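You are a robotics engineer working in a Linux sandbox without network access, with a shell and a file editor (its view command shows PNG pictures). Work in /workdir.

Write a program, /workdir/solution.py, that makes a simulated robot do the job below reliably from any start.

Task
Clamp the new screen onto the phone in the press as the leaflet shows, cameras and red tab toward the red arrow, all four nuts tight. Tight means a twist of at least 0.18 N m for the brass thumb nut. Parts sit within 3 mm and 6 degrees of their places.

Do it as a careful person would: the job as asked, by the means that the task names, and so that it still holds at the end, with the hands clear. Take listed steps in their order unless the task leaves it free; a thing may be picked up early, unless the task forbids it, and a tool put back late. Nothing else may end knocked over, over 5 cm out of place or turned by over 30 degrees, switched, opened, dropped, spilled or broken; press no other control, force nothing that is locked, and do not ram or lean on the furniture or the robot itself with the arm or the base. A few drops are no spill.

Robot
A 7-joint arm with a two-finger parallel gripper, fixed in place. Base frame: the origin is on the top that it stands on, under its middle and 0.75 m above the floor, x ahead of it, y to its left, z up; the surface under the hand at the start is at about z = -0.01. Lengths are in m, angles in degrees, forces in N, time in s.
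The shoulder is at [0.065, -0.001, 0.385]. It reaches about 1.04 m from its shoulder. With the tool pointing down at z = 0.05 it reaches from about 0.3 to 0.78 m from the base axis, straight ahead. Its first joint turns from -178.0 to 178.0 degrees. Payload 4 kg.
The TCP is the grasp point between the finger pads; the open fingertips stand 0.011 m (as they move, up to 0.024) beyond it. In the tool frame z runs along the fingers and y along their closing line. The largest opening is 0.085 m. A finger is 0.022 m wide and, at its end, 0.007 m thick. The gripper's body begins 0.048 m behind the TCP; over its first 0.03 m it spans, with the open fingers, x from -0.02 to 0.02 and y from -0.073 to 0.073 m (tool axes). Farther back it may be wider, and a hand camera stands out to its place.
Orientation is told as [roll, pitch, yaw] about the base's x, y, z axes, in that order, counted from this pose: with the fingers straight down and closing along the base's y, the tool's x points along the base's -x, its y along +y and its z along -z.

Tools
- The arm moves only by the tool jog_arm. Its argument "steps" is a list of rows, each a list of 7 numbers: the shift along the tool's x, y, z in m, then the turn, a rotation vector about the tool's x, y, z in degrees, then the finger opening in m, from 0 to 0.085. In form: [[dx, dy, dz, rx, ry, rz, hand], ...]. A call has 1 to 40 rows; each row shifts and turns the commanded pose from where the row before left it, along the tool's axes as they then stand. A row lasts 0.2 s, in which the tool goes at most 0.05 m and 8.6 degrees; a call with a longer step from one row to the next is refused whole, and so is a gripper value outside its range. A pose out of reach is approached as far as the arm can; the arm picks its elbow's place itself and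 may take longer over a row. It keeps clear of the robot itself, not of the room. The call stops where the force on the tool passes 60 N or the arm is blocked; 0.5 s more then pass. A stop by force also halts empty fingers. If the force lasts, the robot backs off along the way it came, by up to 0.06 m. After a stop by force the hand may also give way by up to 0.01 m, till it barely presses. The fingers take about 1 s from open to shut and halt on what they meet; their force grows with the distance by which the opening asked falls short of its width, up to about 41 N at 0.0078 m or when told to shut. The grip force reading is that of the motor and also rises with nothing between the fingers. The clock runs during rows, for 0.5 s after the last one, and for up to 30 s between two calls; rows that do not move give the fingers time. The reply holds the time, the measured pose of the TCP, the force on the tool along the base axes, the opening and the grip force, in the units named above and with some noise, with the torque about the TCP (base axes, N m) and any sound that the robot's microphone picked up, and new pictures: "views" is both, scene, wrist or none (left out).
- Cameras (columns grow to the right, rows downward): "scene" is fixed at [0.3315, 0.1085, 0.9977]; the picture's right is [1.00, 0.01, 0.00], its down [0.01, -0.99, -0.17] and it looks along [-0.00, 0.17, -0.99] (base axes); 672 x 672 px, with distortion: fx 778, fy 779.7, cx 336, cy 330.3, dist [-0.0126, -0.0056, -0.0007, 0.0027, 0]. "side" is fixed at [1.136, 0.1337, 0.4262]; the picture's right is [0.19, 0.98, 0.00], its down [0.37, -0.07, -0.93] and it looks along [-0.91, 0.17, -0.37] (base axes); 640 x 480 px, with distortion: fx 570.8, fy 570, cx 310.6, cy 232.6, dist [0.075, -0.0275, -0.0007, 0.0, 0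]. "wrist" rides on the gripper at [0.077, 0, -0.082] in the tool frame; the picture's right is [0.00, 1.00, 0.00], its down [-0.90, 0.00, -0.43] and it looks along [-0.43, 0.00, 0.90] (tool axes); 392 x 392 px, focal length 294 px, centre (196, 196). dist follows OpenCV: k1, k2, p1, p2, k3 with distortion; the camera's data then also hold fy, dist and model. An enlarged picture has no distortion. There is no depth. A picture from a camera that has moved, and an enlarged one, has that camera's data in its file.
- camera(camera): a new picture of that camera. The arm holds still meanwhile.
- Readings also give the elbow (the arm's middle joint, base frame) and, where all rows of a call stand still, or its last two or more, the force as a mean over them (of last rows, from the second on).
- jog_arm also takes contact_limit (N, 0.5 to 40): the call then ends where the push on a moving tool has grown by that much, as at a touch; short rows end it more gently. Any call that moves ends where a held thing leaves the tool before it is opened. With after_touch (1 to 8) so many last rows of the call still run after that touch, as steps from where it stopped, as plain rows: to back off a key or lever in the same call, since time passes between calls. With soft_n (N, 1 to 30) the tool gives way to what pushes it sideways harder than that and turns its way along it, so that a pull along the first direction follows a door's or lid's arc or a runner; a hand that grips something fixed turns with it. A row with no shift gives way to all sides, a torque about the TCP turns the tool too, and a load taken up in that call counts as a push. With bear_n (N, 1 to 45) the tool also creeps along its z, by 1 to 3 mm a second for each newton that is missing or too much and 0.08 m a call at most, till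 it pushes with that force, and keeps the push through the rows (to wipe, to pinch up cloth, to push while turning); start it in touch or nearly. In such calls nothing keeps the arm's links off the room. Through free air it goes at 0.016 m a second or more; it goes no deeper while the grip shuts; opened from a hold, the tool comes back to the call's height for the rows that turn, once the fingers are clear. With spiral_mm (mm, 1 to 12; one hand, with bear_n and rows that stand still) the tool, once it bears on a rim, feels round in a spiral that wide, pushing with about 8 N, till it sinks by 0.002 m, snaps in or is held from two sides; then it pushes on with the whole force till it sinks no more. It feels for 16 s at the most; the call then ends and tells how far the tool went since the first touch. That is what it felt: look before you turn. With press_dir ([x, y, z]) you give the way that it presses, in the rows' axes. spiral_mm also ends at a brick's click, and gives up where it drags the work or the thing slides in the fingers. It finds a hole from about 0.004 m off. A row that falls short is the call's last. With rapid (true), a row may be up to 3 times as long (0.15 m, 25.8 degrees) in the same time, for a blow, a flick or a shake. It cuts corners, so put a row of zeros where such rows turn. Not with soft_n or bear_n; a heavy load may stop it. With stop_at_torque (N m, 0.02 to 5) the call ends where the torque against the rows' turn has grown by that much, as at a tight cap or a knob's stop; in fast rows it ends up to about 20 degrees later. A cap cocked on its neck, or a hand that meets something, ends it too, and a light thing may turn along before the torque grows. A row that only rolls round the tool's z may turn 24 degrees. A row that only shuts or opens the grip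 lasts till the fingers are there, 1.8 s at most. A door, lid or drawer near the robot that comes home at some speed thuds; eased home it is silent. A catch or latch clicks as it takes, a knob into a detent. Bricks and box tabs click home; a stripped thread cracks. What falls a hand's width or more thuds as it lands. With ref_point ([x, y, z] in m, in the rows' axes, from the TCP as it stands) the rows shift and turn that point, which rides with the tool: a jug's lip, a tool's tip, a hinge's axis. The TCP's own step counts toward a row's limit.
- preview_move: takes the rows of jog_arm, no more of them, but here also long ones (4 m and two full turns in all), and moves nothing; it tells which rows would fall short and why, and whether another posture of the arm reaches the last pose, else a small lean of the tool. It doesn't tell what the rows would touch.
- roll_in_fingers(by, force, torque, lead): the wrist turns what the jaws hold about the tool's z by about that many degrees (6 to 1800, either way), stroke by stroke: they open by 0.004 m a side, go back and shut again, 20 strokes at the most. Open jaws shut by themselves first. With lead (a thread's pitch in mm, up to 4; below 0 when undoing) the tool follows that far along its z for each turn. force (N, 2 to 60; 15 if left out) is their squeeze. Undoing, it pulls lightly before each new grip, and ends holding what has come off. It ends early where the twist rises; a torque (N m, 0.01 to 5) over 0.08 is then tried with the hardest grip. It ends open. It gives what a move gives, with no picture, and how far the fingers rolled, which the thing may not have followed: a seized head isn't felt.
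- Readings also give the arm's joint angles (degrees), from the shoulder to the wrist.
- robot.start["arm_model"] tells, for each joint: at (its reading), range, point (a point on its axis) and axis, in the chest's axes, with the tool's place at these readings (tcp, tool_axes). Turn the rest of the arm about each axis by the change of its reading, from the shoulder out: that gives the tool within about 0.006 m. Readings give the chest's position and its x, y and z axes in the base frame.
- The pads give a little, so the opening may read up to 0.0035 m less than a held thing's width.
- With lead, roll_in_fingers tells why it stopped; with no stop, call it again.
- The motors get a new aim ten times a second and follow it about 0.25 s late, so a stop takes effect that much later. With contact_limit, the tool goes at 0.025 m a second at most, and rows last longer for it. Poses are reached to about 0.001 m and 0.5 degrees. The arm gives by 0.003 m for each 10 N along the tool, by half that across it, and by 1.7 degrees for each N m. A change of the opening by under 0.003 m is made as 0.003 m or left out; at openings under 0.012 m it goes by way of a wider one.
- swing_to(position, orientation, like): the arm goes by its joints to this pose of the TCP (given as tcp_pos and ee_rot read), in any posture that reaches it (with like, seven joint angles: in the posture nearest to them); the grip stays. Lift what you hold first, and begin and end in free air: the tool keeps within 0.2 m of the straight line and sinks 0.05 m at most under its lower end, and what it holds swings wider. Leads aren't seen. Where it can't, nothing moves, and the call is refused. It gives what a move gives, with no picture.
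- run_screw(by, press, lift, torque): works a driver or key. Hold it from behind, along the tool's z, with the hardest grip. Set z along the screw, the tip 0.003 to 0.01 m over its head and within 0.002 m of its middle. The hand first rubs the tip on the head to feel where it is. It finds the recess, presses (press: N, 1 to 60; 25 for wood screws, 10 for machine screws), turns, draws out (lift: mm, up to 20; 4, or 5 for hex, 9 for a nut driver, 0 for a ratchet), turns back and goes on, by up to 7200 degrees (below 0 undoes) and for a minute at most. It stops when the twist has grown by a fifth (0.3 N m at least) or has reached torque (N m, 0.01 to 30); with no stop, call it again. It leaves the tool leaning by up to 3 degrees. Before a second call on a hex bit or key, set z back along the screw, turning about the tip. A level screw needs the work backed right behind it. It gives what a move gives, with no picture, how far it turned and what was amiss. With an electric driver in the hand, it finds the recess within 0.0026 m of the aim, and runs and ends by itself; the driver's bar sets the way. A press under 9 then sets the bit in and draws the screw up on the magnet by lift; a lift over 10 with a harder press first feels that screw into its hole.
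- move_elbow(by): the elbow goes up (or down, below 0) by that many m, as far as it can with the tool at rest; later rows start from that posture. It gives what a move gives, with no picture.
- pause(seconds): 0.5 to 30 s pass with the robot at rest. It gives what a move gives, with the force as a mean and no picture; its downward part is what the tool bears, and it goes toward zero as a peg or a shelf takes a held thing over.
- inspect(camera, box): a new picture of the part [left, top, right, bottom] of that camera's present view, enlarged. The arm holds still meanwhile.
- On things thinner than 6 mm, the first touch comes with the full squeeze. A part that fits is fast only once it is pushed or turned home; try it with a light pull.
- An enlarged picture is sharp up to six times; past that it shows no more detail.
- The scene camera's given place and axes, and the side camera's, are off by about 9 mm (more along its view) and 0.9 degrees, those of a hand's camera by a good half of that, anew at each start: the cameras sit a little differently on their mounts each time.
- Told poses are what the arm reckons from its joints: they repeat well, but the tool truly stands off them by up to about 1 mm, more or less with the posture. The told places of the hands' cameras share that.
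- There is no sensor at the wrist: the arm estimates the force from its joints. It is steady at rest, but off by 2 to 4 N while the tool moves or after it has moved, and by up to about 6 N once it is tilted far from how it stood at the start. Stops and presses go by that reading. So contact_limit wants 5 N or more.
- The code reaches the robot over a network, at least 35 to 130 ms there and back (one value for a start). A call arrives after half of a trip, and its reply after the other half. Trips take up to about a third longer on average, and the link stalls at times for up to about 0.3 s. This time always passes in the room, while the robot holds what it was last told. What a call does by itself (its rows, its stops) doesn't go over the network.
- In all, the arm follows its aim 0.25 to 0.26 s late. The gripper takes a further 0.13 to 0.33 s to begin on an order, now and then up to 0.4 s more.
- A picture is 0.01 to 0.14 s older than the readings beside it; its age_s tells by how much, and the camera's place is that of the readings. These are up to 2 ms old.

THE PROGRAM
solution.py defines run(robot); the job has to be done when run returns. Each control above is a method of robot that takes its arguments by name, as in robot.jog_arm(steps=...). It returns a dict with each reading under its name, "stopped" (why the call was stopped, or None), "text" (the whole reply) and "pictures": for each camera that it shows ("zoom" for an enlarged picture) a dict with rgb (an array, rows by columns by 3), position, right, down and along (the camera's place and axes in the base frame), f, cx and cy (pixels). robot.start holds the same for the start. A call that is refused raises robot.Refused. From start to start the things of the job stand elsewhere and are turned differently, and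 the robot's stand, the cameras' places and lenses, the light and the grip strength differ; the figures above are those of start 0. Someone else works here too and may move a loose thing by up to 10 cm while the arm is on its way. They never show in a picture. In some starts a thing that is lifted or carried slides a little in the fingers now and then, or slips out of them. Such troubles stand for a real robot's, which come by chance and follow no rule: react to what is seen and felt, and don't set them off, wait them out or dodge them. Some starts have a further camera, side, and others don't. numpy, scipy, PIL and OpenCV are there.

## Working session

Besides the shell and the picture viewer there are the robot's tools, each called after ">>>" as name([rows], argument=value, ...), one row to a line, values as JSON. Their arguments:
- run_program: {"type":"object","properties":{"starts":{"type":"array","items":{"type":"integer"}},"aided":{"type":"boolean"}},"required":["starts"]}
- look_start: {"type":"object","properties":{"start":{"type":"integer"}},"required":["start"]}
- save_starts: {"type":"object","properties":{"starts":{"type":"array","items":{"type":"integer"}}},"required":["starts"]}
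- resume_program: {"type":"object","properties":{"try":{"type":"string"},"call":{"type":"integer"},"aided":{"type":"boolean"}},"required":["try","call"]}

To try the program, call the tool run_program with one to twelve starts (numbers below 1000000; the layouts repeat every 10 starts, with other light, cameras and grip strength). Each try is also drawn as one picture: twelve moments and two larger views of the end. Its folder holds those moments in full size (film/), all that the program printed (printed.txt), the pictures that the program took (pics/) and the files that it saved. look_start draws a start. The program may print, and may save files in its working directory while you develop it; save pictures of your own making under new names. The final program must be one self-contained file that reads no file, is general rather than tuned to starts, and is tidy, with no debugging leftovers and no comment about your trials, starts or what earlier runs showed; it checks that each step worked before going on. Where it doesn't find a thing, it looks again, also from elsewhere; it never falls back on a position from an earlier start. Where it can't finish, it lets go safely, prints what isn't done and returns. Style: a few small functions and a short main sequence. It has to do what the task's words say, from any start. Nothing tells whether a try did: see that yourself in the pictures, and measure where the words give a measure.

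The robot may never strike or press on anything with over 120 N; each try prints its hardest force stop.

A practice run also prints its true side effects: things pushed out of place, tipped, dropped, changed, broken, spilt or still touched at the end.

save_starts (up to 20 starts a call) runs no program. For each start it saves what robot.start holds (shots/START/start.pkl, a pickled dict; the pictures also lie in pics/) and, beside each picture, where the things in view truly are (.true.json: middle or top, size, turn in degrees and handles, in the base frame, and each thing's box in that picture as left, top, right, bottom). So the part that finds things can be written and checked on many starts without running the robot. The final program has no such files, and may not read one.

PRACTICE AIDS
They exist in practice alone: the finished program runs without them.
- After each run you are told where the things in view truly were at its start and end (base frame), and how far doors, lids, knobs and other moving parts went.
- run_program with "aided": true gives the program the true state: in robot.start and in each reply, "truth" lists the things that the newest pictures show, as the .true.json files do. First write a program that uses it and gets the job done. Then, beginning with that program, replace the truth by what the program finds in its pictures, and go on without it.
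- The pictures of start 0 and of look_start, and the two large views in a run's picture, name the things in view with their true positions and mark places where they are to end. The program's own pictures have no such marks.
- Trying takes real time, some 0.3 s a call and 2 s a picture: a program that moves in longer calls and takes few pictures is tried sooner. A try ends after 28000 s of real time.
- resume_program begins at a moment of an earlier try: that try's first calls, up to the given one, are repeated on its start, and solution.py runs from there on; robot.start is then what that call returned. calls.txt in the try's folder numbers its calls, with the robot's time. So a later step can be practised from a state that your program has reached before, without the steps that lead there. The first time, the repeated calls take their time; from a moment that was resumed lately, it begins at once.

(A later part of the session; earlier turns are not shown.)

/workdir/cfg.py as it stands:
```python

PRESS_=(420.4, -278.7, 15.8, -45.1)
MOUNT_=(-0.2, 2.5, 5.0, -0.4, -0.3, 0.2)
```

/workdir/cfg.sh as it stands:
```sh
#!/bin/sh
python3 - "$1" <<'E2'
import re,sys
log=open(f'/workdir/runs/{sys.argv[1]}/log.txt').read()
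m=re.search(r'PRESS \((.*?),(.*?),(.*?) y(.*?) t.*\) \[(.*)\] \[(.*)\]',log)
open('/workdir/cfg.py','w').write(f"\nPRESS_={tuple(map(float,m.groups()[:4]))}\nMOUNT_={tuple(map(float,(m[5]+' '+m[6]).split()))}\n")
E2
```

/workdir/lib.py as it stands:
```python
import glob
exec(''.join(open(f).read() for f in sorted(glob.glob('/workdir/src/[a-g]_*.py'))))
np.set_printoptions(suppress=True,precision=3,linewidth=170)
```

```bash
cd /workdir && cat src/d_parts.py src/e_arm.py
```

```text
# ---------------------------------------------------------------- recognising the parts

def peaks(score, least):
    """Row and column of each local maximum of a map."""
    return np.argwhere((score >= cv2.dilate(score, np.ones((9, 9), np.uint8))) & (score > least))


def rectangles(view, kind, centre, tilt, radius):
    """Scored poses round a centre, tilted as given, where all four sides of a part lie on edges."""
    step = 2 * MM
    length, width = kind.length / step, kind.width / step
    for yaw in range(0, 180, 3):
        pose = centre @ frame(0, 0, 0, yaw, *tilt)
        rgb, places = view.plan(pose, radius + kind.length / 2, radius + kind.length / 2, step)
        across, along = (np.nan_to_num(np.linalg.norm(slope, axis=2))
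                         for slope in np.gradient(np.sqrt(rgb + 10), axis=(0, 1)))
        ends = cv2.blur(np.tanh(2 * np.maximum(along - across, 0)), (1, round(0.8 * width) | 1))
        sides = cv2.blur(np.tanh(2 * np.maximum(across - along, 0)), (round(0.9 * length) | 1, 1))
        score = np.prod([shift(ends, (0, sign * length / 2), order=1) * shift(sides, (sign * width / 2, 0), order=1)
                         for sign in (1, -1)], axis=0) ** 0.25
        for row, column in peaks(score, 0.5):
            yield score[row, column], frame(*places[row, column] - pose[:3, 3]) @ pose


def yellow_rings(view, centre, radius):
    """Scored poses round a centre where a disc of a nut's size is yellower than all about it."""
    rgb, places = view.plan(centre, radius + 0.03, radius + 0.03, MM)
    red, green, blue = np.moveaxis(np.nan_to_num(rgb), 2, 0)
    yellow = (green - blue - 0.5 * np.abs(red - green)) / (green + blue + 10)
    distance = np.hypot(*np.mgrid[-22:23, -22:23])
    inside, outside = (np.float32((low < distance) & (distance < high)) for low, high in ((5, 12), (15, 22)))
    score = cv2.filter2D(yellow, -1, inside / inside.sum() - outside / outside.sum())
    for row, column in peaks(score, 0.06):
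        yield score[row, column], frame(*places[row, column], yaw_of(centre))


def shows_lenses(view, pose):
    shade = view.plan(pose, 0.06, 0.028, MM)[0].mean(axis=2)
    spots = cv2.blur(shade, (13, 13)) / (cv2.blur(shade, (5, 5)) + 10)
    spots = cv2.dilate(spots, np.ones((7, 7), np.uint8))
    return sum(spots[round(y) + 28, round(x) + 60] > 1.3 for x, y, _ in PHONE_LENSES) >= 2


def looks_like(view, kind, pose):
    """Whether the face at a pose has the part's colours and marks, the right way round."""
    face = view.plan(pose, kind.length / 2 - 4 * MM, kind.width / 2 - 4 * MM, MM)[0]
    if np.isfinite(face).mean() < 0.8:
        return False
    colour = red, green, blue = np.nanmedian(face, axis=(0, 1))
    if kind is BAR:
        return is_red(colour)
    if kind is NUT:
        hole = view.plan(pose, 1.5 * MM, 1.5 * MM, MM)[0] - colour
        return green > 0.58 * red and blue < 0.75 * green and np.abs(hole).mean() > 0.13 * colour.mean()
    if kind is PHONE:
        return shows_lenses(view, pose)
    grey = 0.65 < (blue + 5) / (red + 5) < 1.6
    tabs = [is_red(view.plan(end @ SCREEN_TAB, 4 * MM, 7 * MM, MM)[0]).mean() > 0.4
            for end in (pose, pose @ frame(yaw=180))]
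    if kind is SCREEN:
        return grey and tabs[0] and not tabs[1]
    shade = cv2.GaussianBlur(np.log(face.mean(axis=2) + 20), (0, 0), 1.5)
    if any(tabs) or np.mean(np.hypot(*np.gradient(shade)) > 0.04) > 0.1:
        return False
    if kind is PAD:
        wood_grain = np.abs(np.diff(cv2.blur(shade, (31, 1)), 2, axis=0)) > 0.002
        return green < 0.8 * red and blue < 0.6 * green and wood_grain.mean() < 0.5
    surround = view.plan(pose, kind.length / 2, kind.width / 2 + 8 * MM, MM)[0][[0, 2, -3, -1]]
    dark = colour.mean() < min(120, 0.82 * np.nanmedian(surround))
    return grey and dark == (kind is CUSHION)


def fit_part(view, kind, guesses, askew):
    """A lying part's pose near one of the guesses and how well it fits; unless askew it keeps their tilt."""
    lean = 5 if askew else 0.02
    give = [5, 5, 5 if askew else 0.5, 0.02 if kind is NUT else 3, lean, lean]
    pose, share = best_fit(view, guesses, kind.edges, give)
    return levelled(pose) if tilt_of(pose) < 2.5 else pose, share if looks_like(view, kind, pose) else 0.0


def locate(view, kind, centre, radius, tilts=((0, 0),), lifts=(0,)):
    """The pose of each part of a kind that a picture shows within a radius of a centre.

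    They are sought at the given tilts (pitch, roll) and at the given heights (mm) over the centre.
    """
    guesses = []
    for plane in along_sight(view, centre, lifts):
        guesses += yellow_rings(view, plane, radius) if kind is NUT else [
            guess for tilt in tilts for guess in rectangles(view, kind, plane, tilt, radius)]
    fits, overlap = [], 0.8 * kind.width
    for _, guess in sorted(guesses, key=lambda item: -item[0]):
        if len(fits) == 60 or apart(guess, centre) > radius or any(
                share > 0.85 and view.apart(pose, guess) < overlap for pose, share in fits):
            continue
        ends = [end for end in (guess, guess @ frame(yaw=180)) if looks_like(view, kind, end)]
        if ends:
            fits.append(fit_part(view, kind, ends if kind is PHONE else ends[:1], askew=len(lifts) > 1))
    found = []
    for pose, share in sorted(fits, key=lambda fit: -fit[1]):
        if share > 0.62 and all(view.apart(other, pose) > overlap for other in found):
            found.append(pose)
    return found


# ---------------------------------------------------------------- the arm

def fingertip_lead(opening):
    """How far the fingertips stand beyond the TCP; they swing forward as they close."""
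    return np.sqrt(0.0575 ** 2 - (opening / 2 - 0.0055) ** 2) - 0.033


def bearing(pose):
    """Direction of a pose as seen from the arm's first joint."""
    return np.degrees(np.arctan2(pose[1, 3], pose[0, 3] - 0.06))


def box_corners(pose, half_x, half_y):
    return carry(pose, [[sx * half_x, sy * half_y, 0] for sx in (1, -1) for sy in (1, -1)])


class Arm:
    """Moves by absolute poses and takes pictures with the hand camera."""

    def __init__(self, robot):
        self.robot = robot
        self.take(robot.start)
        self.aim = self.pose
        self.opening = 0.085
        self.camera = inv(self.pose) @ View(robot.start["pictures"]["wrist"]).told
        self.mount = np.eye(4)

    def take(self, reading):
        self.reading = reading
        roll, pitch, yaw = reading["ee_rot"]
        self.pose = frame(*reading["tcp_pos"], yaw, pitch, roll) @ frame(pitch=180)

    def wrist_angle(self, goal):
        """About where the last joint would stand at a pose."""
        return wrap(self.reading["joint angles"][6] + yaw_of(goal) - bearing(goal)
                    - yaw_of(self.aim) + bearing(self.aim))

    def rows(self, goals, step, degrees=8):
        """Rows that lead through the poses, turning the way that the last joint can go."""
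        rows, last = [], self.aim
        for start, goal in zip((self.aim, *goals), goals):
            turn = wrap(yaw_of(goal) - yaw_of(start))
            if abs(turn) > 20:
                turn = self.wrist_angle(goal) - self.wrist_angle(start) + wrap(bearing(goal) - bearing(start))
            lean = Rotation.from_matrix((inv(frame(yaw=turn) @ start) @ goal)[:3, :3]).as_rotvec(degrees=True)
            way = goal[:3, 3] - start[:3, 3]
            count = 1 + int(max(np.linalg.norm(way) / step, (abs(turn) + np.linalg.norm(lean)) / degrees))
            for share in np.arange(1, count + 1) / count:
                pose = frame(yaw=turn * share) @ start
                pose[:3, :3] = pose[:3, :3] @ Rotation.from_rotvec(lean * share, degrees=True).as_matrix()
                pose[:3, 3] = start[:3, 3] + way * share
                rows.append([*np.concatenate(offset_of(inv(last) @ pose)).tolist(), self.opening])
                last = pose
        return rows

    def reaches(self, *goals):
        return (all(abs(self.wrist_angle(goal)) < 168 for goal in goals)
                and "fall short" not in self.robot.preview_move(steps=self.rows(goals, 0.1, 25))["text"])

    def jog(self, rows, **options):
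        for first in range(0, len(rows), 40):
            self.take(self.robot.jog_arm(steps=rows[first:first + 40], views="none", **options))
            if self.reading["stopped"]:
                break

    def attempt(self, goal, step, rest=0, **options):
        """Go straight toward a pose; true if it was reached.

        Rows count from the commanded pose, which is kept as the aim and eased toward the readings.
        """
        self.jog(self.rows([goal], step) + [[0.0] * 6 + [self.opening]] * rest, **options)
        stopped = self.reading["stopped"]
        aim = at_height(goal, self.pose[2, 3]) if stopped else goal
        miss, turn = offset_of(inv(aim) @ self.pose)
        error = max(np.linalg.norm(miss) / MM, 2 * np.linalg.norm(turn))
        if options and not stopped and error < 8:
            self.aim = aim
        else:
            self.aim = aim @ frame(*0.3 * miss, *0.3 * turn[::-1]) if error < 3 else self.pose
        return error < 3 and not stopped

    def move(self, goal, step=0.035, rest=0):
        for _ in range(3):
            if self.attempt(goal, step, rest):
                return
            if self.reading["stopped"]:
                break
        raise Trouble(self.reading["stopped"] or "the arm fell short of a pose")

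    def lower(self, goal, step=4 * MM, force=6):
        """Go down gently; true if nothing was in the way."""
        return self.attempt(goal, step, contact_limit=force)

    def rise(self, height):
        if self.aim[2, 3] < height - 2 * MM:
            self.move(at_height(self.aim, height), step=0.02)

    def straighten(self):
        """Return to the plain posture, elbow up, if the arm has wound itself out of it."""
        joints = self.reading["joint angles"]
        if abs(joints[4]) < 90 and abs(joints[2]) > 30:
            self.take(self.robot.move_elbow(by=0.3))
        elif abs(joints[4]) > 90 and self.opening > 0:
            self.rise(0.33)
            heading = float(bearing(self.pose))
            self.take(self.robot.swing_to(position=carry(frame(x=0.06, yaw=heading), [0.4, 0, 0.35]).tolist(),
                                          orientation=[0, 0, wrap(heading + 180)],
                                          like=[heading, 20, 0, 100, 0, 60, 0]))
            self.aim = self.pose

    def travel(self, goal, height):
        """Go to a pose by way of a height that clears everything."""
        self.rise(height)
        self.straighten()
        self.move(at_height(goal, max(height, goal[2, 3])), rest=1)
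        if goal[2, 3] < height:
            self.move(goal, step=0.02)

    def grip(self, opening):
        self.opening = opening
        self.jog([[0.0] * 6 + [opening]])

    def release(self):
        if self.opening == 0:
            self.grip(min(0.085, self.reading["width"] + 0.01))

    def holds(self, kind):
        return self.opening == 0 and abs(self.reading["width"] - kind.width) < 4.5 * MM

    def view(self):
        return View(self.robot.camera(camera="wrist")["pictures"]["wrist"], self.mount)

    def close_view(self, pose, half_x, half_y):
        """An enlarged picture of a rectangle round a pose."""
        lens = self.robot.start["pictures"]["wrist"]
        rays = carry(inv(self.pose @ self.camera @ self.mount), box_corners(pose, half_x, half_y))
        pixels = rays[:, :2] / rays[:, 2:] * lens["f"] + [lens["cx"], lens["cy"]]
        full = len(lens["rgb"])
        side = np.clip(np.ptp(pixels, axis=0).max(), full / 6, full - 2)
        corner = np.clip((pixels.min(axis=0) + pixels.max(axis=0) - side) / 2, 0, full - side)
        box = [int(value) for value in (*corner, *(corner + side))]
        return View(self.robot.inspect(camera="wrist", box=box)["pictures"]["zoom"], self.mount)
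```

```bash
cd /workdir && cat src/f_press.py src/g_bench.py
```

```text
# ---------------------------------------------------------------- finding the press

FAR_STATIONS = [(0, 0), (-80, 0), (0, -0.075), (100, 0), (0, 0.06), (45, -0.04), (-45, 0.04), (20, 0)]  # turn, shift
NEAR_TURNS = [90, -80, 0, 45, -45, 20]


def viewpoint(target, heading, height):
    """The tool pose from which the camera looks steeply down on a target; it leans back for a far one."""
    lean = -12 if np.hypot(*target[:2, 3]) > 0.62 else 0
    return frame(*target[:3, 3], heading, lean) @ frame(x=0.3 * height - 0.055, z=height) @ DOWNWARD


def search_press(arm):
    """Look for the press with both cameras, from ever new places of the arm."""
    pictures = arm.robot.start["pictures"]
    views = [View(pictures["scene"]), View(pictures["wrist"])]
    side = np.sign(bearing(arm.pose)) or 1
    for angle in side * np.array([15, 45, 75, -15, -45, -75, 0]):
        for view in views:
            press = spot_press(view, 0.01)
            if press is not None:
                return press
        for between in np.linspace(bearing(arm.aim), angle, 4)[1:]:
            arm.move(frame(x=0.06, yaw=between) @ frame(x=0.48, z=0.34) @ DOWNWARD)
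        views = [arm.view(), View(arm.robot.camera(camera="scene")["pictures"]["scene"])]
    raise Trouble("the press was not found")


def sight_press(arm, press, stations, count):
    """Picture the press from so many stations; returns each camera's told pose and the press as it saw it."""
    sightings = []
    for station in stations:
        arm.move(station, rest=2)
        view = arm.close_view(press, 0.115, 0.09) if sightings else arm.view()
        spotted = spot_press(view, press[2, 3])
        guesses = [press] + ([] if spotted is None else along_sight(view, spotted, range(0, 25, 5)))
        pose, share = best_fit(view, guesses, PRESS_EDGES, [5, 5, 10, 3, 1, 1])
        if share > 0.8:
            press = press if sightings else levelled(pose)
            sightings.append((view.told, inv(view.pose) @ pose))
        if len(sightings) == count:
            return sightings
    raise Trouble("the press could not be measured")


def solve_mount(sightings, press):
    """The camera mount's error and the press's pose, at its given height, that agree with all sightings."""
    def rays(pose):
        points = carry(pose, PRESS_EDGES[::4, :3])
        return points[:, :2] / points[:, 2:]

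    def unpack(values):
        return nudged(np.eye(4), values[:6]), nudged(press, [*values[6:8], 0, values[8], 0, 0])

    def misses(values):
        mount, pose = unpack(values)
        return np.ravel([rays(inv(told @ mount) @ pose) - rays(seen) for told, seen in sightings]) / MM

    return unpack(least_squares(misses, np.zeros(9)).x)


def touch_press(arm, press):
    """Pictures from upright poses leave the height open: settle it by a light touch."""
    arm.opening = 0.058
    tool = press @ frame(z=fingertip_lead(arm.opening)) @ DOWNWARD
    arm.travel(raised(tool, 0.03), tool[2, 3] + 0.12)
    if arm.lower(raised(tool, -0.035), step=3 * MM):
        raise Trouble("the press's bed was not where it was seen")
    press = raised(press, arm.pose[2, 3] - tool[2, 3])
    arm.rise(press[2, 3] + 0.1)
    arm.opening = 0.085
    return press


def measure_press(arm, press):
    """Measure the press, and with it how the hand camera really sits, from several sides, far and near."""
    arm.travel(viewpoint(press, yaw_of(press), 0.3), 0.32)
    far = sight_press(arm, press, [viewpoint(press @ frame(y=aside), yaw_of(press) + turn, 0.19)
                                   for turn, aside in FAR_STATIONS], 5)
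    press = touch_press(arm, solve_mount(far, levelled(np.matmul(*far[0])))[1])
    arm.mount, press = solve_mount(far, press)
    near = sight_press(arm, press, [press @ frame(z=0.1, yaw=turn) @ DOWNWARD for turn in NEAR_TURNS], 3)
    arm.mount, press = solve_mount(far + near, press)
    return press


# ---------------------------------------------------------------- finding and taking parts

LOOKOUTS = [(-0.21, -0.02), (0, -0.13), (0, 0.1), (0.22, -0.03)]    # in the press's frame
LEAFLET_Y = 0.18                                                    # the leaflet stands beyond
STAND_X, STAND_Y = 0.145, 0.23                                      # the robot's stand overhangs the table so far
FALLEN_TILTS = [(0, 0), (13, 0), (-13, 0), (26, 0), (-26, 0), (0, 25), (0, -25)]    # pitch, roll
FALLEN_LIFTS = range(-10, 60, 13)                                   # mm
CLOSE_TILTS = [(0, 0), (6, 0), (-6, 0), (0, 12), (0, -12), (12, 0), (-12, 0), (0, 24), (0, -24)]
GRASP_SHIFTS = [(0, 0), (0, 5), (0, 10), (10, 10), (-12, 0), (18, 15), (-25, 0), (20, 25), (30, 0), (-40, 0),
                (45, 10), (45, 25)]                                 # mm along the part, lean


class Bench:
    """The press and what is known of the things round it."""

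    def __init__(self, arm, press):
        self.arm, self.press = arm, press
        self.table = press[2, 3] - BED_HEIGHT
        self.clear = self.table + 0.13          # a height at which the tool passes over everything
        self.latest = press @ frame(x=-0.1)     # where the next search begins
        self.fitted = []                        # kind and pose of each part that is in its place
        self.vacated = {}                       # for each kind, the pose in which it first lay on its rails
        self.missed = []                        # where the present part could not be taken
        self.felt = []                          # where the fingertips met something as they went for it

    def travel(self, goal):
        self.arm.travel(goal, self.clear)

    def laid_out_height(self, kind):
        return self.table + kind.rest + kind.thickness

    def is_laid_out(self, kind, pose):
        return abs(pose[2, 3] - self.laid_out_height(kind)) < 7 * MM and tilt_of(pose) < 5

    def bite(self, kind, pose):
        """How deep to take a part: one that lies on other things by its own sides only, deeper after a miss."""
        if pose[2, 3] < self.laid_out_height(kind) + 3 * MM:
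            return kind.bite
        return min(kind.bite, max(kind.thickness, 6 * MM) + (2.5 * self.misses_at(pose) - 0.5) * MM)

    def is_loose(self, kind, pose, margin=6 * MM):
        """Whether a pose is that of a part over the table, and neither fitted nor drawn on the leaflet."""
        return (pose is not None and (inv(self.press) @ pose)[1, 3] < LEAFLET_Y
                and corners(kind, pose)[:, 2].min() > self.table - margin
                and not any(other is kind and apart(pose, place) < 0.012 for other, place in self.fitted))

    def misses_at(self, pose):
        return sum(apart(pose, other) < 0.015 for other in self.missed)

    def obstacles(self, loose):
        """Points on the press, on the fitted parts and on the given loose ones."""
        return np.vstack([carry(self.press, STUD_POINTS), carry(self.press, PRESS_EDGES[:, :3]), *self.felt,
                          *(carry(pose, kind.edges[:, :3]) for kind, pose in self.fitted + loose)])


def corners(kind, pose):
    return box_corners(pose, kind.length / 2, kind.width / 2)


def under_stand(kind, pose):
    ends = corners(kind, pose)
    x, y, _ = np.linspace(ends[:2], ends[2:]).T
    return np.any((x < STAND_X) & (np.abs(y) < STAND_Y))


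def outward(pose, by):
    """A pose shifted straight away from the robot."""
    return frame(*by * pose[:2, 3] / np.linalg.norm(pose[:2, 3])) @ pose


def look_closely(arm, kind, guess):
    """The pose of a part that lies near a guess, or None, from a new enlarged picture."""
    view = arm.close_view(raised(guess, 4 * MM), kind.length / 2 + 0.02, kind.width / 2 + 0.02)
    level, level_share = fit_part(view, kind, [raised(levelled(guess), z * MM) for z in (0, -3, 3)], askew=False)
    if level_share > 0.85:
        return level
    pose, share = fit_part(view, kind, [raised(guess, z * MM) @ frame(0, 0, 0, 0, *tilt)
                                        for tilt in CLOSE_TILTS for z in (0, 6, -6, 12, 18)], askew=True)
    if level_share > max(0.75, share - 0.08):
        return level
    return pose if share > 0.7 else None


def search(bench, kind, fallen):
    """Poses of the loose parts of a kind, the least missed and nearest first, from the first lookout that shows any."""
    arm = bench.arm
    spots = sorted((bench.press @ frame(*spot) for spot in LOOKOUTS), key=lambda spot: apart(spot, bench.latest))
    if fallen:
        spots.insert(0, frame(*bench.latest[:2, 3], bench.press[2, 3], yaw_of(bench.press)))
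    arm.rise(bench.clear)
    arm.straighten()
    for turn, spot in itertools.product((0, 35, -35), spots):
        lookout = viewpoint(spot, yaw_of(spot) + turn, 0.29)
        if not arm.reaches(lookout):
            continue
        bench.travel(lookout)
        view, centre = arm.view(), at_height(spot, bench.laid_out_height(kind))
        for lies in [(), (FALLEN_TILTS, FALLEN_LIFTS)][:2 if fallen or turn else 1]:
            exact = [look_closely(arm, kind, pose) for pose in locate(view, kind, centre, 0.2, *lies)
                     if bench.is_loose(kind, pose, margin=0.02)]
            found = [pose for pose in exact if bench.is_loose(kind, pose) and bench.misses_at(pose) < 5]
            if found:
                return sorted(found, key=lambda pose: (bench.misses_at(pose), apart(pose, bench.press)))
    raise Lost(f"no loose {kind.name} was found")


def grasp(kind, turn=0, offset=0, lean=0, bite=None):
    """The tool's pose in a part's frame, turned, shifted along the part (mm) and leaning toward the camera."""
    depth = (bite or kind.bite) - 0.011 * np.sin(np.radians(abs(lean)))
    return (frame(yaw=turn) @ frame(x=offset * MM, z=-depth, pitch=lean)
            @ frame(z=fingertip_lead(kind.width)) @ DOWNWARD)


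def suits_press(hold):
    """Whether fingers that hold a part so pass between the studs."""
    return np.abs(carry(inv(hold), [[0, 0, 0.02], [0, 0, -0.03]])[:, 0]).max() < 0.013


def hand_clears(bench, kind, part, way, obstacles):
    """Whether the open hand can be lowered round a part past the obstacles and the leaflet."""
    tool = part @ way
    x, y, z = carry(inv(tool), obstacles).T
    height = fingertip_lead(kind.width) - z
    beyond = np.abs(y) - kind.width / 2
    least_bite = min(kind.thickness - 2.5 * MM, 6 * MM)
    touched = ((carry(inv(part), obstacles)[:, 2] > -least_bite) & (height > 0) & (beyond > -4 * MM)
               & (beyond < np.interp(height, [0, 0.02, 0.045], [0.0135, 0.018, 0.041]))
               & (np.abs(x) < np.interp(height, [0.035, 0.045], [0.016, 0.023])))
    return not touched.any() and carry(inv(bench.press) @ tool, [0.1, 0, -0.08])[1] < LEAFLET_Y + 0.02


def within_reach(bench, tool):
    """Whether the tool can be lowered to a pose, with a margin downward and toward the robot's base."""
    return bench.arm.reaches(at_height(tool, bench.clear), tool, raised(outward(tool, -4 * MM), -4 * MM))


def choose_grasp(bench, kind, part, others):
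    """The most central, upright and untwisted way to take a part that the arm has room for."""
    turns = sorted(range(0, 360, 15 if kind is NUT else 180),
                   key=lambda turn: abs(wrap(yaw_of(part) + turn - yaw_of(bench.press))))
    ways = [grasp(kind, turn, *shift, bench.bite(kind, part))
            for turn in turns for shift in GRASP_SHIFTS[:1 if kind is NUT else None]]
    obstacles = bench.obstacles([(kind, other) for other in others])
    for way in sorted(ways, key=lambda way: not suits_press(inv(way))):
        if hand_clears(bench, kind, part, way, obstacles) and within_reach(bench, part @ way):
            return way
    bench.felt = []
    raise Trouble(f"the {kind.name} is out of reach")


def hover_over(bench, kind, part, others):
    """Bring the open hand over a part and measure it from there; returns its pose and the grasp."""
    if bench.is_laid_out(kind, part):
        part = at_height(levelled(part), bench.laid_out_height(kind))
    for _ in range(3):
        way = choose_grasp(bench, kind, part, others)
        if kind is NUT:
            part, way = part @ frame(yaw=yaw_of(way)), grasp(NUT)
        bench.travel(part @ frame(z=kind.bite + 0.02) @ way)
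        guess, part = part, look_closely(bench.arm, kind, part)
        if not bench.is_loose(kind, part):
            break
        if np.abs(corners(kind, part) - corners(kind, guess)).max() < 4 * MM:
            return part, way
    raise Trouble(f"the {kind.name} is not where it was seen")


def make_room(bench, kind, part, way):
    """Run the open fingers gently in from a part's end, which pushes back a neighbour that lies too close."""
    arm, lift = bench.arm, bench.bite(kind, part) - 6 * MM
    path = [part @ frame(x=np.sign(way[0, 3]) * out, z=lift + up) @ way
            for out, up in ((0.04, 0.025), (0.04, 0), (-0.005, 0))]
    if arm.reaches(*path) and not all(arm.lower(tool, force=11) for tool in path):
        arm.rise(path[0][2, 3])


def reach_down(bench, kind, part, way):
    """Feel with the open fingers how deep they can go round a part; returns the grasp that this allows."""
    arm = bench.arm
    swing = fingertip_lead(kind.width) - fingertip_lead(arm.opening)
    arm.move(part @ frame(z=kind.bite + 0.004) @ way, step=0.01)
    if not arm.lower(part @ frame(z=-swing) @ way):
        short = (inv(part) @ arm.pose)[2, 3] - way[2, 3] + swing + 0.5 * MM
        if short > bench.bite(kind, part) - 1.5 * MM:
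            tips = arm.pose @ frame(z=fingertip_lead(arm.opening))
            bench.felt += [box_corners(tips, along, arm.opening / 2) for along in (0, 0.022)]
            raise Trouble(f"the fingers met something on the way to the {kind.name}")
        way = frame(z=max(0, short)) @ way
    arm.move(part @ way)
    return way


def pick_up(bench, kind, part, others):
    """Take a part and lift it a little, out from under the robot's stand; returns its pose in the tool frame."""
    arm = bench.arm
    arm.opening = kind.width + 0.010
    part, way = hover_over(bench, kind, part, others)
    if bench.felt and abs(way[0, 3]) > 0.035:
        make_room(bench, kind, part, way)
    way = reach_down(bench, kind, part, way)
    arm.grip(0)
    if not arm.holds(kind):
        raise Trouble(f"the fingers missed the {kind.name}")
    if kind.rest and bench.is_laid_out(kind, part):
        bench.vacated.setdefault(kind, part)
    hold = inv(way) @ frame(x=-(inv(part) @ arm.pose @ inv(way))[0, 3])
    if under_stand(kind, part):
        arm.rise(arm.aim[2, 3] + 0.02)
        part = arm.aim @ hold
        while under_stand(kind, part):
            part = outward(part, 0.01)
        arm.move(part @ inv(hold), step=0.015)
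    return hold


def let_go(bench):
    bench.arm.release()
    bench.arm.rise(bench.clear)


def put_down(bench, kind):
    """Lower what the fingers hold till it rests on something, and let go."""
    if bench.arm.holds(kind):
        bench.arm.lower(at_height(bench.arm.aim, bench.table), step=3 * MM)
    let_go(bench)


def go_aside(bench, kind, hold, source):
    """Carry the held part over vacated rails where it can be taken by its middle, else over where it lay."""
    rails = (raised(pose, kind.thickness - other.thickness) @ frame(yaw=turn)
             for other, pose in reversed(bench.vacated.items()) if other.width == kind.width for turn in (0, 180))
    spot = next((spot for spot in rails if not under_stand(kind, spot) and within_reach(bench, spot @ inv(hold))
                 and within_reach(bench, spot @ grasp(kind, lean=5))), source)
    bench.travel(raised(spot @ inv(hold), 0.015))


# ---------------------------------------------------------------- putting parts in the press

NUDGES = [(0, 0), (0, 0), (-1, 0), (1, 0), (0, 1), (0, -1), (-2, 0), (2, 0)]    # in steps of 0.8 mm


def measure_hold(arm, kind, hold):
    """A held part's pose in the tool frame: it can slide and swing between the flat fingers."""
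    if not arm.holds(kind):
        raise Trouble(f"the {kind.name} slipped out")
    view = arm.close_view(arm.pose @ hold, kind.length / 2 + 0.016, kind.width / 2 + 0.016)
    squeeze = arm.reading["width"] / kind.width if kind in (CUSHION, PAD) else 1
    guesses = [arm.pose @ hold @ frame(z=z * MM, pitch=pitch)
               for pitch in ([0] if kind is NUT else [0, 6, -6, 12, -12, 18, -18]) for z in (0, -4, -8, 4)]
    seen, share = best_fit(view, guesses, kind.edges * [1, squeeze, 1, 1, 1, 1],
                           [3, 0.7, 5, *([0.02, 0.02] if kind is NUT else [0.3, 3]), 0.02])
    if share < 0.65:
        raise Trouble(f"the {kind.name} has shifted in the fingers")
    return inv(arm.pose) @ seen


def easiest(bench, kind, hold, place):
    """Of the ways round that a part may lie in its place, the one that twists the wrist least."""
    turns = {NUT: range(0, 360, 90), PHONE: [0], SCREEN: [0]}.get(kind, [0, 180])
    return min((place @ frame(yaw=turn) for turn in turns),
               key=lambda pose: abs(bench.arm.wrist_angle(pose @ inv(hold))))


def bring_over(bench, kind, hold, place):
    """Carry the held part over its place, low: flat parts come in between the studs if they can."""
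    arm = bench.arm
    x = (inv(bench.press) @ arm.pose @ hold)[0, 3]
    if kind in (BAR, NUT) or abs(x) < 0.13:
        over = at_height(place, bench.press[2, 3] + STUD_TOP + 0.018 + kind.thickness) @ inv(hold)
        arm.travel(over, max(over[2, 3], arm.aim[2, 3] + 0.03))
    else:
        over = at_height(place, bench.press[2, 3] + GUIDE_TOP + 0.015 + kind.thickness) @ inv(hold)
        arm.travel(frame(*np.sign(x) * 0.13 * bench.press[:3, 0]) @ over, over[2, 3])
        arm.move(over, rest=1)


def insert(bench, kind, hold, place):
    """Lower the held part between the guides or over the studs, till it or the fingertips land."""
    arm = bench.arm
    rim = bench.press[2, 3] + (STUD_TOP if kind in (BAR, NUT) else GUIDE_TOP)
    for nudge in NUDGES:
        hold = measure_hold(arm, kind, hold)
        if not suits_press(hold):
            raise Trouble(f"the {kind.name} has shifted in the fingers")
        goal = place @ frame(*np.multiply(nudge, 0.8 * MM))
        arm.move(at_height(goal, rim + kind.thickness + 4 * MM) @ inv(hold), step=0.01)
        arm.lower(raised(goal, -1.5 * MM) @ inv(hold), step=2.5 * MM, force=9)
        hold = measure_hold(arm, kind, hold)
        heights = corners(kind, arm.pose @ hold)[:, 2]
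        tips_below = max(0, fingertip_lead(kind.width) - hold[2, 3] - kind.thickness)
        if heights.max() < place[2, 3] + tips_below + 3 * MM and np.ptp(heights) < 5 * MM:
            return
        arm.rise(arm.aim[2, 3] + rim + kind.thickness + 8 * MM - heights.min())
    raise Trouble(f"the {kind.name} does not go in")


def carry_in(bench, kind, place, part, *others):
    """One try at bringing a part to its place."""
    try:
        hold = pick_up(bench, kind, part, others)
    finally:
        bench.missed.append(part)
    bench.missed, bench.felt = [], []
    source = bench.arm.pose @ hold
    try:
        if not suits_press(hold):
            raise Trouble(f"the {kind.name} could not be taken by its middle")
        place = easiest(bench, kind, hold, place)
        bring_over(bench, kind, hold, place)
        insert(bench, kind, hold, place)
    except Trouble:
        if bench.arm.holds(kind):
            go_aside(bench, kind, measure_hold(bench.arm, kind, hold), source)
        raise
    let_go(bench)


def look_at(bench, kind, place):
    """The pose of the part in or near a place, or None, as seen from above."""
    bench.travel(frame(*place[:2, 3], bench.clear, yaw_of(bench.arm.aim)) @ DOWNWARD)
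    return look_closely(bench.arm, kind, place)


def is_seated(kind, part, place):
    return (part is not None and apart(part, place) < 3 * MM
            and np.abs(corners(kind, part) - corners(kind, place)).max() < 3.5 * MM)


def fit(bench, kind, place):
    """Bring a part to its place, beginning anew after a miss or a slip."""
    astray = None
    for attempt in range(10):
        try:
            known = astray is not None and bench.misses_at(astray) < 3
            parts = [astray] if known else search(bench, kind, fallen=attempt > 0)
            bench.latest = parts[0]
            carry_in(bench, kind, place, *parts)
            reason = f"the {kind.name} is not seated"
        except Lost:
            raise
        except Trouble as trouble:
            reason = trouble
            put_down(bench, kind)
        stopped_at = bench.arm.pose
        astray = look_at(bench, kind, place) if apart(stopped_at, place) < 0.06 else None
        if is_seated(kind, astray, place):
            bench.fitted.append((kind, place))
            return
        bench.latest = stopped_at
    raise Trouble(reason)


# ---------------------------------------------------------------- turning the nuts

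TORQUE = 0.3        # N m, with a margin over the 0.18 asked for


def met_torque(stop):
    """Whether a roll ended at the torque asked for, or slipped at one that is safely enough."""
    slipped_at = re.search(r"([\d.]+) N m", stop)
    return "torque asked for" in stop or bool(slipped_at) and float(slipped_at[1]) >= 0.22


def turn_nut(bench, nut, by, squeeze):
    """Turn the nut at a pose clockwise by an angle or until it is tight; true if it is."""
    arm = bench.arm
    arm.opening = NUT.width + 0.012
    way = raised(grasp(NUT), 2 * MM)
    bench.travel(raised(nut @ way, 0.02))
    turned, stop = 0.0, ""
    while by - turned > 20 and not stop:
        if not arm.lower(raised(frame(*nut[:3, 3], yaw_of(arm.aim)), -turned / 360 * PITCH * MM) @ way):
            raise Trouble("the fingers met something on the way to a nut")
        arm.take(arm.robot.roll_in_fingers(by=min(1800, by - turned), force=squeeze, torque=TORQUE, lead=PITCH))
        arm.aim, arm.opening = arm.pose, arm.reading["width"]
        turned, stop = turned + max(20, arm.reading["fingers rolled"]), arm.reading["stopped"] or ""
    arm.rise(bench.clear)
    return met_torque(stop)


def tighten_all(bench, nuts):
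    """Go round the nuts at least three times, since each one eases the others, till all have been tight twice."""
    times_tight = np.zeros(len(nuts))
    for lap in range(7):
        times_tight += [turn_nut(bench, nut, 300 if times else 700, squeeze=60)
                        for nut, times in zip(nuts, times_tight)]
        if lap >= 2 and times_tight.min() >= 2:
            return
    raise Trouble("the nuts do not come tight")


# ---------------------------------------------------------------- the job

def assemble(arm, to_do):
    press = measure_press(arm, search_press(arm))
    bench = Bench(arm, press)
    height = 0.0
    for kind in (CUSHION, PHONE, SCREEN, PAD, PLATE):
        height += kind.thickness
        fit(bench, kind, press @ frame(z=height))
        to_do.pop(0)
    height += BAR.thickness
    for x in (STUD_X, -STUD_X):
        fit(bench, BAR, press @ frame(x=x, z=height, yaw=90))
    to_do.pop(0)
    nuts = []
    free_run = (THREAD_START - height) / MM / PITCH * 360
    for side, extra in ((1, -180), (-1, 180)):
        for x in (side * STUD_X, -side * STUD_X):
            place = press @ frame(x, side * STUD_Y, THREAD_START + NUT.thickness)
            fit(bench, NUT, place)
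            turn_nut(bench, place, free_run + extra, squeeze=15)
            nuts.append(at_height(place, press[2, 3] + height + NUT.thickness))
    to_do.pop(0)
    tighten_all(bench, nuts)
    bench.travel(viewpoint(press, yaw_of(press), 0.22))
    if not all(is_seated(NUT, look_closely(arm, NUT, nut), nut) for nut in nuts):
        raise Trouble("a nut is tight but not down on its bar")
    to_do.pop(0)


def withdraw(arm):
    """Set down whatever the fingers still hold, and take the hand away upward."""
    with contextlib.suppress(Trouble, arm.robot.Refused):
        if arm.opening == 0 and arm.reading["width"] > 5 * MM:
            arm.lower(raised(arm.aim, -0.15), step=3 * MM)
        arm.release()
        arm.rise(0.2)


def run(robot):
    to_do = ["cushion", "phone", "screen", "pad", "plate", "bars", "nuts", "tightening"]
    arm = Arm(robot)
    try:
        assemble(arm, to_do)
    except (Trouble, robot.Refused) as trouble:
        withdraw(arm)
        print(f"Stopped because {trouble}. Not done: {', '.join(to_do)}.")
    else:
        print("The screen is clamped and all four nuts are tight.")
```

```bash
cd /workdir && ls && cat t48.py && cat resume.py rs.sh && ls shots/2 shots/2/pics && cat shots/2/pics/000_scene.true.json | head -c 3000
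```

```text
__pycache__
after.py
arm0.py
arm1.py
ba0.py
build.sh
cfg.py
cfg.sh
debug.py
dev.py
e1.py
ed.py
exp.py
fits.py
gather.py
held.py
inject.py
k.py
lf.sh
lg.sh
lib.py
p1.py
pics
resume.py
rs.sh
runs
short.py
shots
sm.sh
solution.py
src
src_017
src_025
src_031
src_041
start0
t1.py
t10.py
t2.py
t20.py
t21.py
t22.py
t23.py
t24.py
t25.py
t26.py
t27.py
t28.py
t29.py
t3.py
t30.py
t31.py
t32.py
t33.py
t34.py
t35.py
t36.py
t37.py
t38.py
t39.py
t4.py
t40.py
t41.py
t42.py
t43.py
t44.py
t45.py
t46.py
t47.py
t48.py
t5.py
t6.py
t7.py
t8.py
t9.py
t_model.py
t_press.py
tq.py
v
vac.py
from lib import *
N={0:[(.263,.461),(.419,.463),(.359,.181),(.318,.24)],1:[(.33,-.382),(.262,-.35),(.462,-.156),(.544,-.241)],2:[(.172,.506),(.304,.225),(.436,.253),(.356,.205)],
3:[(.286,-.311),(.534,-.218),(.354,-.374),(.267,-.382)],4:[(.391,.193),(.383,.474),(.222,.475),(.285,.174)],5:[(.414,-.107),(.313,-.364),(.364,-.423),(.234,-.363)],
6:[(.301,.151),(.411,.457),(.326,.222),(.419,.199)],7:[(.406,.22),(.288,.233),(.412,.15),(.349,.148)],8:[(.281,-.308),(.423,-.121),(.485,-.202),(.34,-.383)],9:[(.473,-.184),(.305,-.314),(.354,-.34),(.33,-.411)]}
LEAF={0:(.327,.619,2),1:(.607,-.099,-41),2:(.433,.589,0),3:(.578,-.066,-43),4:(.386,.62,-2),5:(.623,-.11,-45),6:(.332,.615,-2),7:(.347,.619,-1),8:(.578,-.062,-46),9:(.642,-.131,-47)}
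M={0:[(.132,.324,-1),(.563,.301,9)],1:[(.26,-.16,-39),(.547,-.457,-40)],2:[(.159,.3,1),(.566,.311,9)],3:[(.243,-.179,-40),(.549,-.423,-48)],4:[(.161,.299,2),(.566,.316,-17)],5:[(.245,-.183,-43),(.542,-.422,-38)],6:[(.133,.342,9),(.552,.332,8)],7:[(.123,.35,-19),(.542,.308,-5)],8:[(.211,-.167,-48),(.533,-.441,-41)],9:[(.271,-.144,-32),(.529,-.449,-60)]}
cam=np.eye(4);cam[:3]=np.column_stack([[0,1,0],[-.9,0,-.43],[-.43,0,.9],[.077,0,-.082]])
def inside(p,x,y,yaw,hx,hy): q=carry(inv(frame(x,y,0,yaw)),p);return (abs(q[:,0])<hx)&(abs(q[:,1])<hy)
rng=np.random.default_rng(0)
def run(LO,R):
  tot=np.zeros(4);allq=[]
  for k in N:
    press=frame(.345,.35,.006) if k in(0,2,4,6,7) else frame(.421,-.279,.016,-45)
    for n in N[k]:
        a=rng.uniform(0,6.283,600);d=rng.uniform(.05,.1,600);p=np.c_[n[0]+d*np.cos(a),n[1]+d*np.sin(a),np.full(600,press[2,3])]
        q=carry(inv(press),p)
        ok=~inside(q,0,0,0,.11,.085)&~inside(p,*LEAF[k],.22,.125)&(q[:,1]>-.215)
        for m,hy in zip(M[k],(.16,.18)): ok&=~inside(p,*m,.09,hy)
        p,q=p[ok],q[ok];seen=np.zeros(len(p),bool)
        for turn in(0,35,-35):
          for s in LO:
            spot=press@frame(*s);r=carry(inv(viewpoint(spot,yaw_of(spot)+turn,.29)@cam),p);px=r[:,:2]/r[:,2:]*294+196
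            seen|=(np.hypot(*(p[:,:2]-spot[:2,3]).T)<R)&(px>15).all(1)&(px[:,0]<377)&(px[:,1]<260+120*(abs(px[:,0]-196)<40))
        v=np.array([1,(~seen).mean(),(q[:,1]>.18).mean(),(np.hypot(p[:,0]-.06,p[:,1])<.245).mean()]);tot+=v;allq.append(q)
        if R==.2 and len(LO)==4 and v[1:].max()>.03: print(k,n,v[1:])
  print(LO,R,'unseen, beyond leaflet line, too near',tot[1:]/tot[0]);return np.vstack(allq)
q=run(LOOKOUTS,.2);print(q.min(0),q.max(0))
run(LOOKOUTS,.25);run(LOOKOUTS+[(-.2,.16)],.2);run([(-0.21, -0.02), (0, -0.13), (-0.1, 0.13),(0.1,0.1), (0.22, -0.03)],.2)


def resumed(robot, press, mount=(0,)*6, opening=None):
    r = robot.camera(camera='wrist')
    class R:
        start = {**robot.start, 'pictures': r['pictures']}
        Refused = robot.Refused
        def __getattr__(s, k): return getattr(robot, k)
    arm = Arm(R())
    m = np.eye(4); m[:3, 3] = np.array(mount[:3]) * MM; m[:3, :3] = Rotation.from_rotvec(mount[3:], degrees=True).as_matrix()
    arm.mount = m
    arm.opening = arm.reading['width'] if opening is None else opening
    return arm, Bench(arm, frame(*np.array(press[:3]) * MM, press[3]))
#!/bin/sh
# rs.sh RUN TIME FIRST LAST : build a resume program and show the calls near TIME
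cd /workdir; ./cfg.sh $1; echo "FIRST, LAST = $3, $4" >> cfg.py; python3 vac.py $1 $2 >> cfg.py
./build.sh resume.py cfg.py exp.py debug.py; awk -v t=$2 '$2>=t-0.2 && $2<t+4' runs/$1/calls.txt
shots/2:
pics
start.pkl

shots/2/pics:
000_scene.json
000_scene.png
000_scene.true.json
000_side.json
000_side.png
000_side.true.json
000_wrist.json
000_wrist.png
000_wrist.true.json
{"time_s": 0.0, "things": [{"name": "black rubber cushion", "centre": [0.158, 0.39, 0.003], "size": [0.124, 0.058, 0.005], "yaw": 1.0, "tilt": 0, "foot_top_z": [0.0, 0.005], "box": [168, 340, 254, 424]}, {"name": "screenless phone", "centre": [0.16, 0.298, 0.004], "size": [0.124, 0.058, 0.007], "yaw": 1.0, "tilt": 0, "foot_top_z": [0.0, 0.007], "box": [213, 380, 298, 467]}, {"name": "new screen", "centre": [0.161, 0.21, 0.002], "size": [0.124, 0.058, 0.003], "yaw": 1.0, "tilt": 0, "foot_top_z": [0.0, 0.003], "box": [258, 420, 344, 498]}, {"name": "orange silicone pad", "centre": [0.582, 0.208, 0.003], "size": [0.124, 0.058, 0.006], "yaw": 9.0, "tilt": 0, "foot_top_z": [0.0, 0.006], "box": [453, 224, 524, 303]}, {"name": "pressure plate", "centre": [0.568, 0.295, 0.005], "size": [0.124, 0.058, 0.01], "yaw": 9.0, "tilt": 0, "foot_top_z": [0.0, 0.01], "box": [405, 196, 476, 273]}, {"name": "red clamp bar", "centre": [0.556, 0.374, 0.005], "size": [0.118, 0.018, 0.01], "yaw": 9.0, "tilt": 0, "foot_top_z": [0.0, 0.01], "box": [372, 179, 422, 241]}, {"name": "red clamp bar", "centre": [0.548, 0.427, 0.005], "size": [0.118, 0.018, 0.01], "yaw": 9.0, "tilt": 0, "foot_top_z": [0.0, 0.01], "box": [344, 163, 393, 224]}, {"name": "brass thumb nut", "centre": [0.172, 0.506, -0.002], "size": [0.026, 0.026, 0.016], "yaw": 42.0, "tilt": 0, "foot_top_z": [-0.01, 0.006], "box": [156, 316, 175, 334]}, {"name": "brass thumb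 nut", "centre": [0.304, 0.225, -0.002], "size": [0.026, 0.026, 0.016], "yaw": -69.0, "tilt": 0, "foot_top_z": [-0.01, 0.006], "box": [353, 375, 370, 393]}, {"name": "brass thumb nut", "centre": [0.436, 0.253, -0.002], "size": [0.026, 0.026, 0.016], "yaw": 76.0, "tilt": 0, "foot_top_z": [-0.01, 0.006], "box": [396, 300, 414, 320]}, {"name": "brass thumb nut", "centre": [0.356, 0.205, -0.002], "size": [0.026, 0.026, 0.016], "yaw": -60.0, "tilt": 0, "foot_top_z": [-0.01, 0.006], "box": [386, 358, 404, 377]}]}
```

View /workdir/shots/2/pics/000_scene.png

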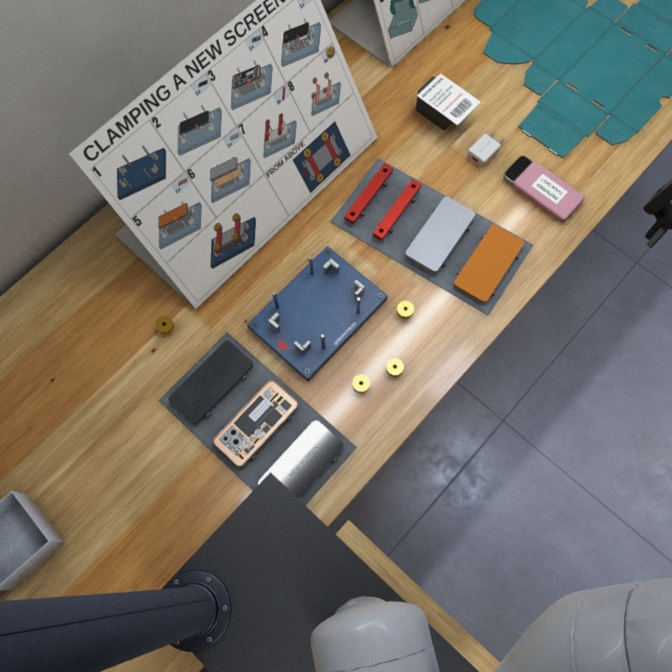

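View /workdir/start0/pics/000_wrist.png

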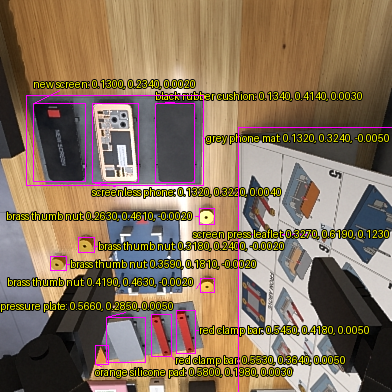

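```bash
cd /workdir && cat exp.py cfg.sh debug.py inject.py sm.sh; ls runs | tail -8; ls runs/041*
```

```text
def run(robot):
    arm, bench = resumed(robot, PRESS_, MOUNT_)
    press = bench.press
    plan, h = [], 0
    for kind in (CUSHION, PHONE, SCREEN, PAD, PLATE):
        h += kind.thickness
        plan.append((kind, press @ frame(z=h)))
    plan += [(BAR, press @ frame(x=x, z=h + .01, yaw=90)) for x in (STUD_X, -STUD_X)]
    plan += [(NUT, press @ frame(x, s * STUD_Y, THREAD_START + NUT.thickness)) for s in (1, -1) for x in (s * STUD_X, -s * STUD_X)]
    bench.fitted = plan[:FIRST]
    bench.vacated = globals().get("VACATED", {})
    for kind, place in plan[FIRST:LAST]:
        fit(bench, kind, place)
    print('done')
#!/bin/sh
python3 - "$1" <<'E2'
import re,sys
log=open(f'/workdir/runs/{sys.argv[1]}/log.txt').read()
m=re.search(r'PRESS \((.*?),(.*?),(.*?) y(.*?) t.*\) \[(.*)\] \[(.*)\]',log)
open('/workdir/cfg.py','w').write(f"\nPRESS_={tuple(map(float,m.groups()[:4]))}\nMOUNT_={tuple(map(float,(m[5]+' '+m[6]).split()))}\n")
E2


# ================= DEV LOGGING =================
def _install():
    import pickle, functools
    np.set_printoptions(suppress=True, precision=1, linewidth=200)
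    G = globals(); LOG = open('log.txt', 'w'); S = dict(arm=None, n=0, data=[]); G['_S'] = S
    def log(*a):
        t = S['arm'].reading['clock'] if S['arm'] else 0
        print(f'{t:6.1f}', *a, file=LOG, flush=True)
    G['_log'] = log
    def P(p): return f"({p[0,3]*1e3:.1f},{p[1,3]*1e3:.1f},{p[2,3]*1e3:.1f} y{yaw_of(p):.2f} t{tilt_of(p):.2f})" if p is not None else None
    def D(p): a, b = offset_of(p); return f"{a*1e3} {b}"
    def wrapf(owner, name, after):
        f = getattr(owner, name) if owner else G[name]
        @functools.wraps(f)
        def g(*a, **k):
            try: r = f(*a, **k)
            except Trouble as e:
                log('!!', name, e); raise
            after(r, *a, **k); return r
        if owner: setattr(owner, name, g)
        else: G[name] = g
    wrapf(Arm, '__init__', lambda r, s, robot: S.update(arm=s))
    def mv(r, s, goal, step, rest=0, **o):
        log('   mv', 'L' if o else ' ', P(goal), r, D(inv(goal) @ s.pose), np.int32(s.reading['joint angles']), np.array(s.reading['wrist_force']), s.reading['width'], s.reading['stopped'] or '')
    wrapf(Arm, 'attempt', mv)
    wrapf(Arm, 'grip', lambda r, s, o: log('   grip', o, s.reading['width'], s.reading['gripper_force']))
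    wrapf(Arm, 'reaches', lambda r, s, *g: r or log('   no reach', P(g[-1]), round(s.wrist_angle(g[-1]))))
    def bf(r, view, guesses, edges, give):
        pose = guesses[0]
        S['n'] += 1
        if r[1] > 0.7 or len(guesses) > 1: log('  fit', S['n'], P(r[0]), 'd', D(inv(pose) @ r[0]), f'share {r[1]:.2f}')
        if r[1] > 0.7 or len(guesses) > 1: S['data'].append(dict(n=S['n'], rgb=np.uint8(view.rgb.clip(0, 255)), pose=view.pose, told=view.told, lens=view.lens, guess=pose, fit=r[0], edges=edges, give=give, tool=S['arm'].pose))
    wrapf(None, 'best_fit', bf)
    wrapf(None, 'solve_mount', lambda r, s, p: log('MOUNT', D(r[0]), P(r[1]), [offset_of(inv(r[1]) @ t @ r[0] @ q)[0] * 1e3 for t, q in s]))
    wrapf(None, 'measure_press', lambda r, a, p: log('PRESS', P(r), D(a.mount)))
    wrapf(None, 'search', lambda r, b, k, fallen: log('FOUND', k.name, *map(P, r)))
    wrapf(None, 'pick_up', lambda r, b, k, *a: log('PICKED', k.name, P(b.arm.pose @ r), 'hold', D(r @ DOWNWARD)))
    wrapf(None, 'insert', lambda r, b, k, h, p: log('INSERTED', k.name))
    wrapf(None, 'measure_hold', lambda r, a, k, h: log('  HOLD', D(r @ DOWNWARD), 'at', P(a.pose @ r)))
    wrapf(None, 'make_room', lambda r, b, *a: log('!! ROOM'))
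    wrapf(None, 'go_aside', lambda r, *a, **k: log('!! ASIDE'))
    wrapf(Arm, 'straighten', lambda r, s: abs(s.reading['joint angles'][4]) > 90 and log('!! FLIPPED', s.reading['joint angles']))
    wrapf(None, 'carry_in', lambda r, *a: None)
    wrapf(None, 'is_seated', lambda r, k, q, p: log('INPLACE' if r else '!! NOT IN PLACE', k.name, q is not None and D(inv(p) @ q)))
    wrapf(None, 'turn_nut', lambda r, b, n, by, squeeze: log('TURNED', D(inv(b.press) @ n)[:20], round(by), r))
    tk = Arm.take
    def take(s, r):
        tk(s, r)
        if 'fingers rolled' in r: log('  roll', P(s.pose), r['fingers rolled'], r.get('strokes'), r['width'], r['stopped'])
    Arm.take = take
    real = G['run']
    def run(robot):
        try: real(robot)
        finally:
            log('END'); pickle.dump(S['data'], open('fits.pkl', 'wb'))
    G['run'] = run
_install()


# ================= DEV: drop each part once on its way =================
def _inject(kinds, nuts=4):
    import random
    G = globals(); S = dict(at=None, seen=set(), n=0)
    real_pick, real_fit, real_jog = G['pick_up'], G['fit'], Arm.jog
    def fit(bench, kind, place):
        S.update(armed=kind in kinds, at=None, place=place)
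        real_fit(bench, kind, place)
    def pick_up(bench, kind, part, others):
        hold = real_pick(bench, kind, part, others)
        if S['armed']:
            random.seed(int(part[0, 3] * 1e7))
            S.update(armed=False, at=random.randint(1, 17 if kind not in (NUT, BAR) else 13), kind=kind)
        return hold
    def jog(arm, rows, **o):
        if S['at'] is not None and arm.opening == 0:
            k = S['at']
            if k < len(rows):
                S['at'] = None
                k = max(0, k - 2)
                rows = [r[:6] + [S['kind'].width + 0.007 if i >= k else 0] for i, r in enumerate(rows[:k + 3])]
                real_jog(arm, rows, **o)
                arm.reading['stopped'] = 'DROPPED BY HARNESS'
                _log('!! DROP', S['kind'].name, offset_of(inv(S['place']) @ arm.pose)[0] * 1e3)
                return
            S['at'] = k - len(rows)
        real_jog(arm, rows, **o)
    def let_go(bench, real=G['let_go']):
        S['at'] = None
        real(bench)
    def turn_nut(bench, nut, by, squeeze):
        S['n'] += 1
        if S['n'] == nuts: raise Trouble('short run')
        return False
    G.update(fit=fit, pick_up=pick_up, let_go=let_go, turn_nut=turn_nut); Arm.jog = jog
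_inject((CUSHION, PHONE, SCREEN, PAD, PLATE, BAR, NUT))
#!/bin/sh
# summary of troubles: sm.sh 017
for d in runs/$1_start*; do echo "== $d: $(tail -1 $d/printed.txt | cut -c1-110) t=$(tail -1 $d/log.txt | awk '{print $1}') seated=$(grep -c ' INPLACE' $d/log.txt) lowers=$(grep -c 'mv L' $d/log.txt)"; grep -E '!!' $d/log.txt | grep -v -E '!! (pick_up|insert|measure_hold|search|turn_nut short)|carry_in DROPPED|PLACE .* False' | sed -e 's/  */ /g' -e 's/carry_in //' | cut -c1-110 | head -${2:-6}; done
041_start55
041_start56
041_start57
041_start58
041_start59
042_start58
043_start58
044_start58
runs/041_start50:
calls.txt
film
film.png
fits.pkl
log.txt
pics
printed.txt
solution.py

runs/041_start51:
calls.txt
film
film.png
fits.pkl
log.txt
pics
printed.txt
solution.py

runs/041_start52:
calls.txt
film
film.png
fits.pkl
log.txt
pics
printed.txt
solution.py

runs/041_start53:
calls.txt
film
film.png
fits.pkl
log.txt
pics
printed.txt
solution.py

runs/041_start54:
calls.txt
film
film.png
fits.pkl
log.txt
pics
printed.txt
solution.py

runs/041_start55:
calls.txt
film
film.png
fits.pkl
log.txt
pics
printed.txt
solution.py

runs/041_start56:
calls.txt
film
film.png
fits.pkl
log.txt
pics
printed.txt
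solution.py

runs/041_start57:
calls.txt
film
film.png
fits.pkl
log.txt
pics
printed.txt
solution.py

runs/041_start58:
calls.txt
film
film.png
fits.pkl
log.txt
pics
printed.txt
solution.py

runs/041_start59:
calls.txt
film
film.png
fits.pkl
log.txt
pics
printed.txt
solution.py
```

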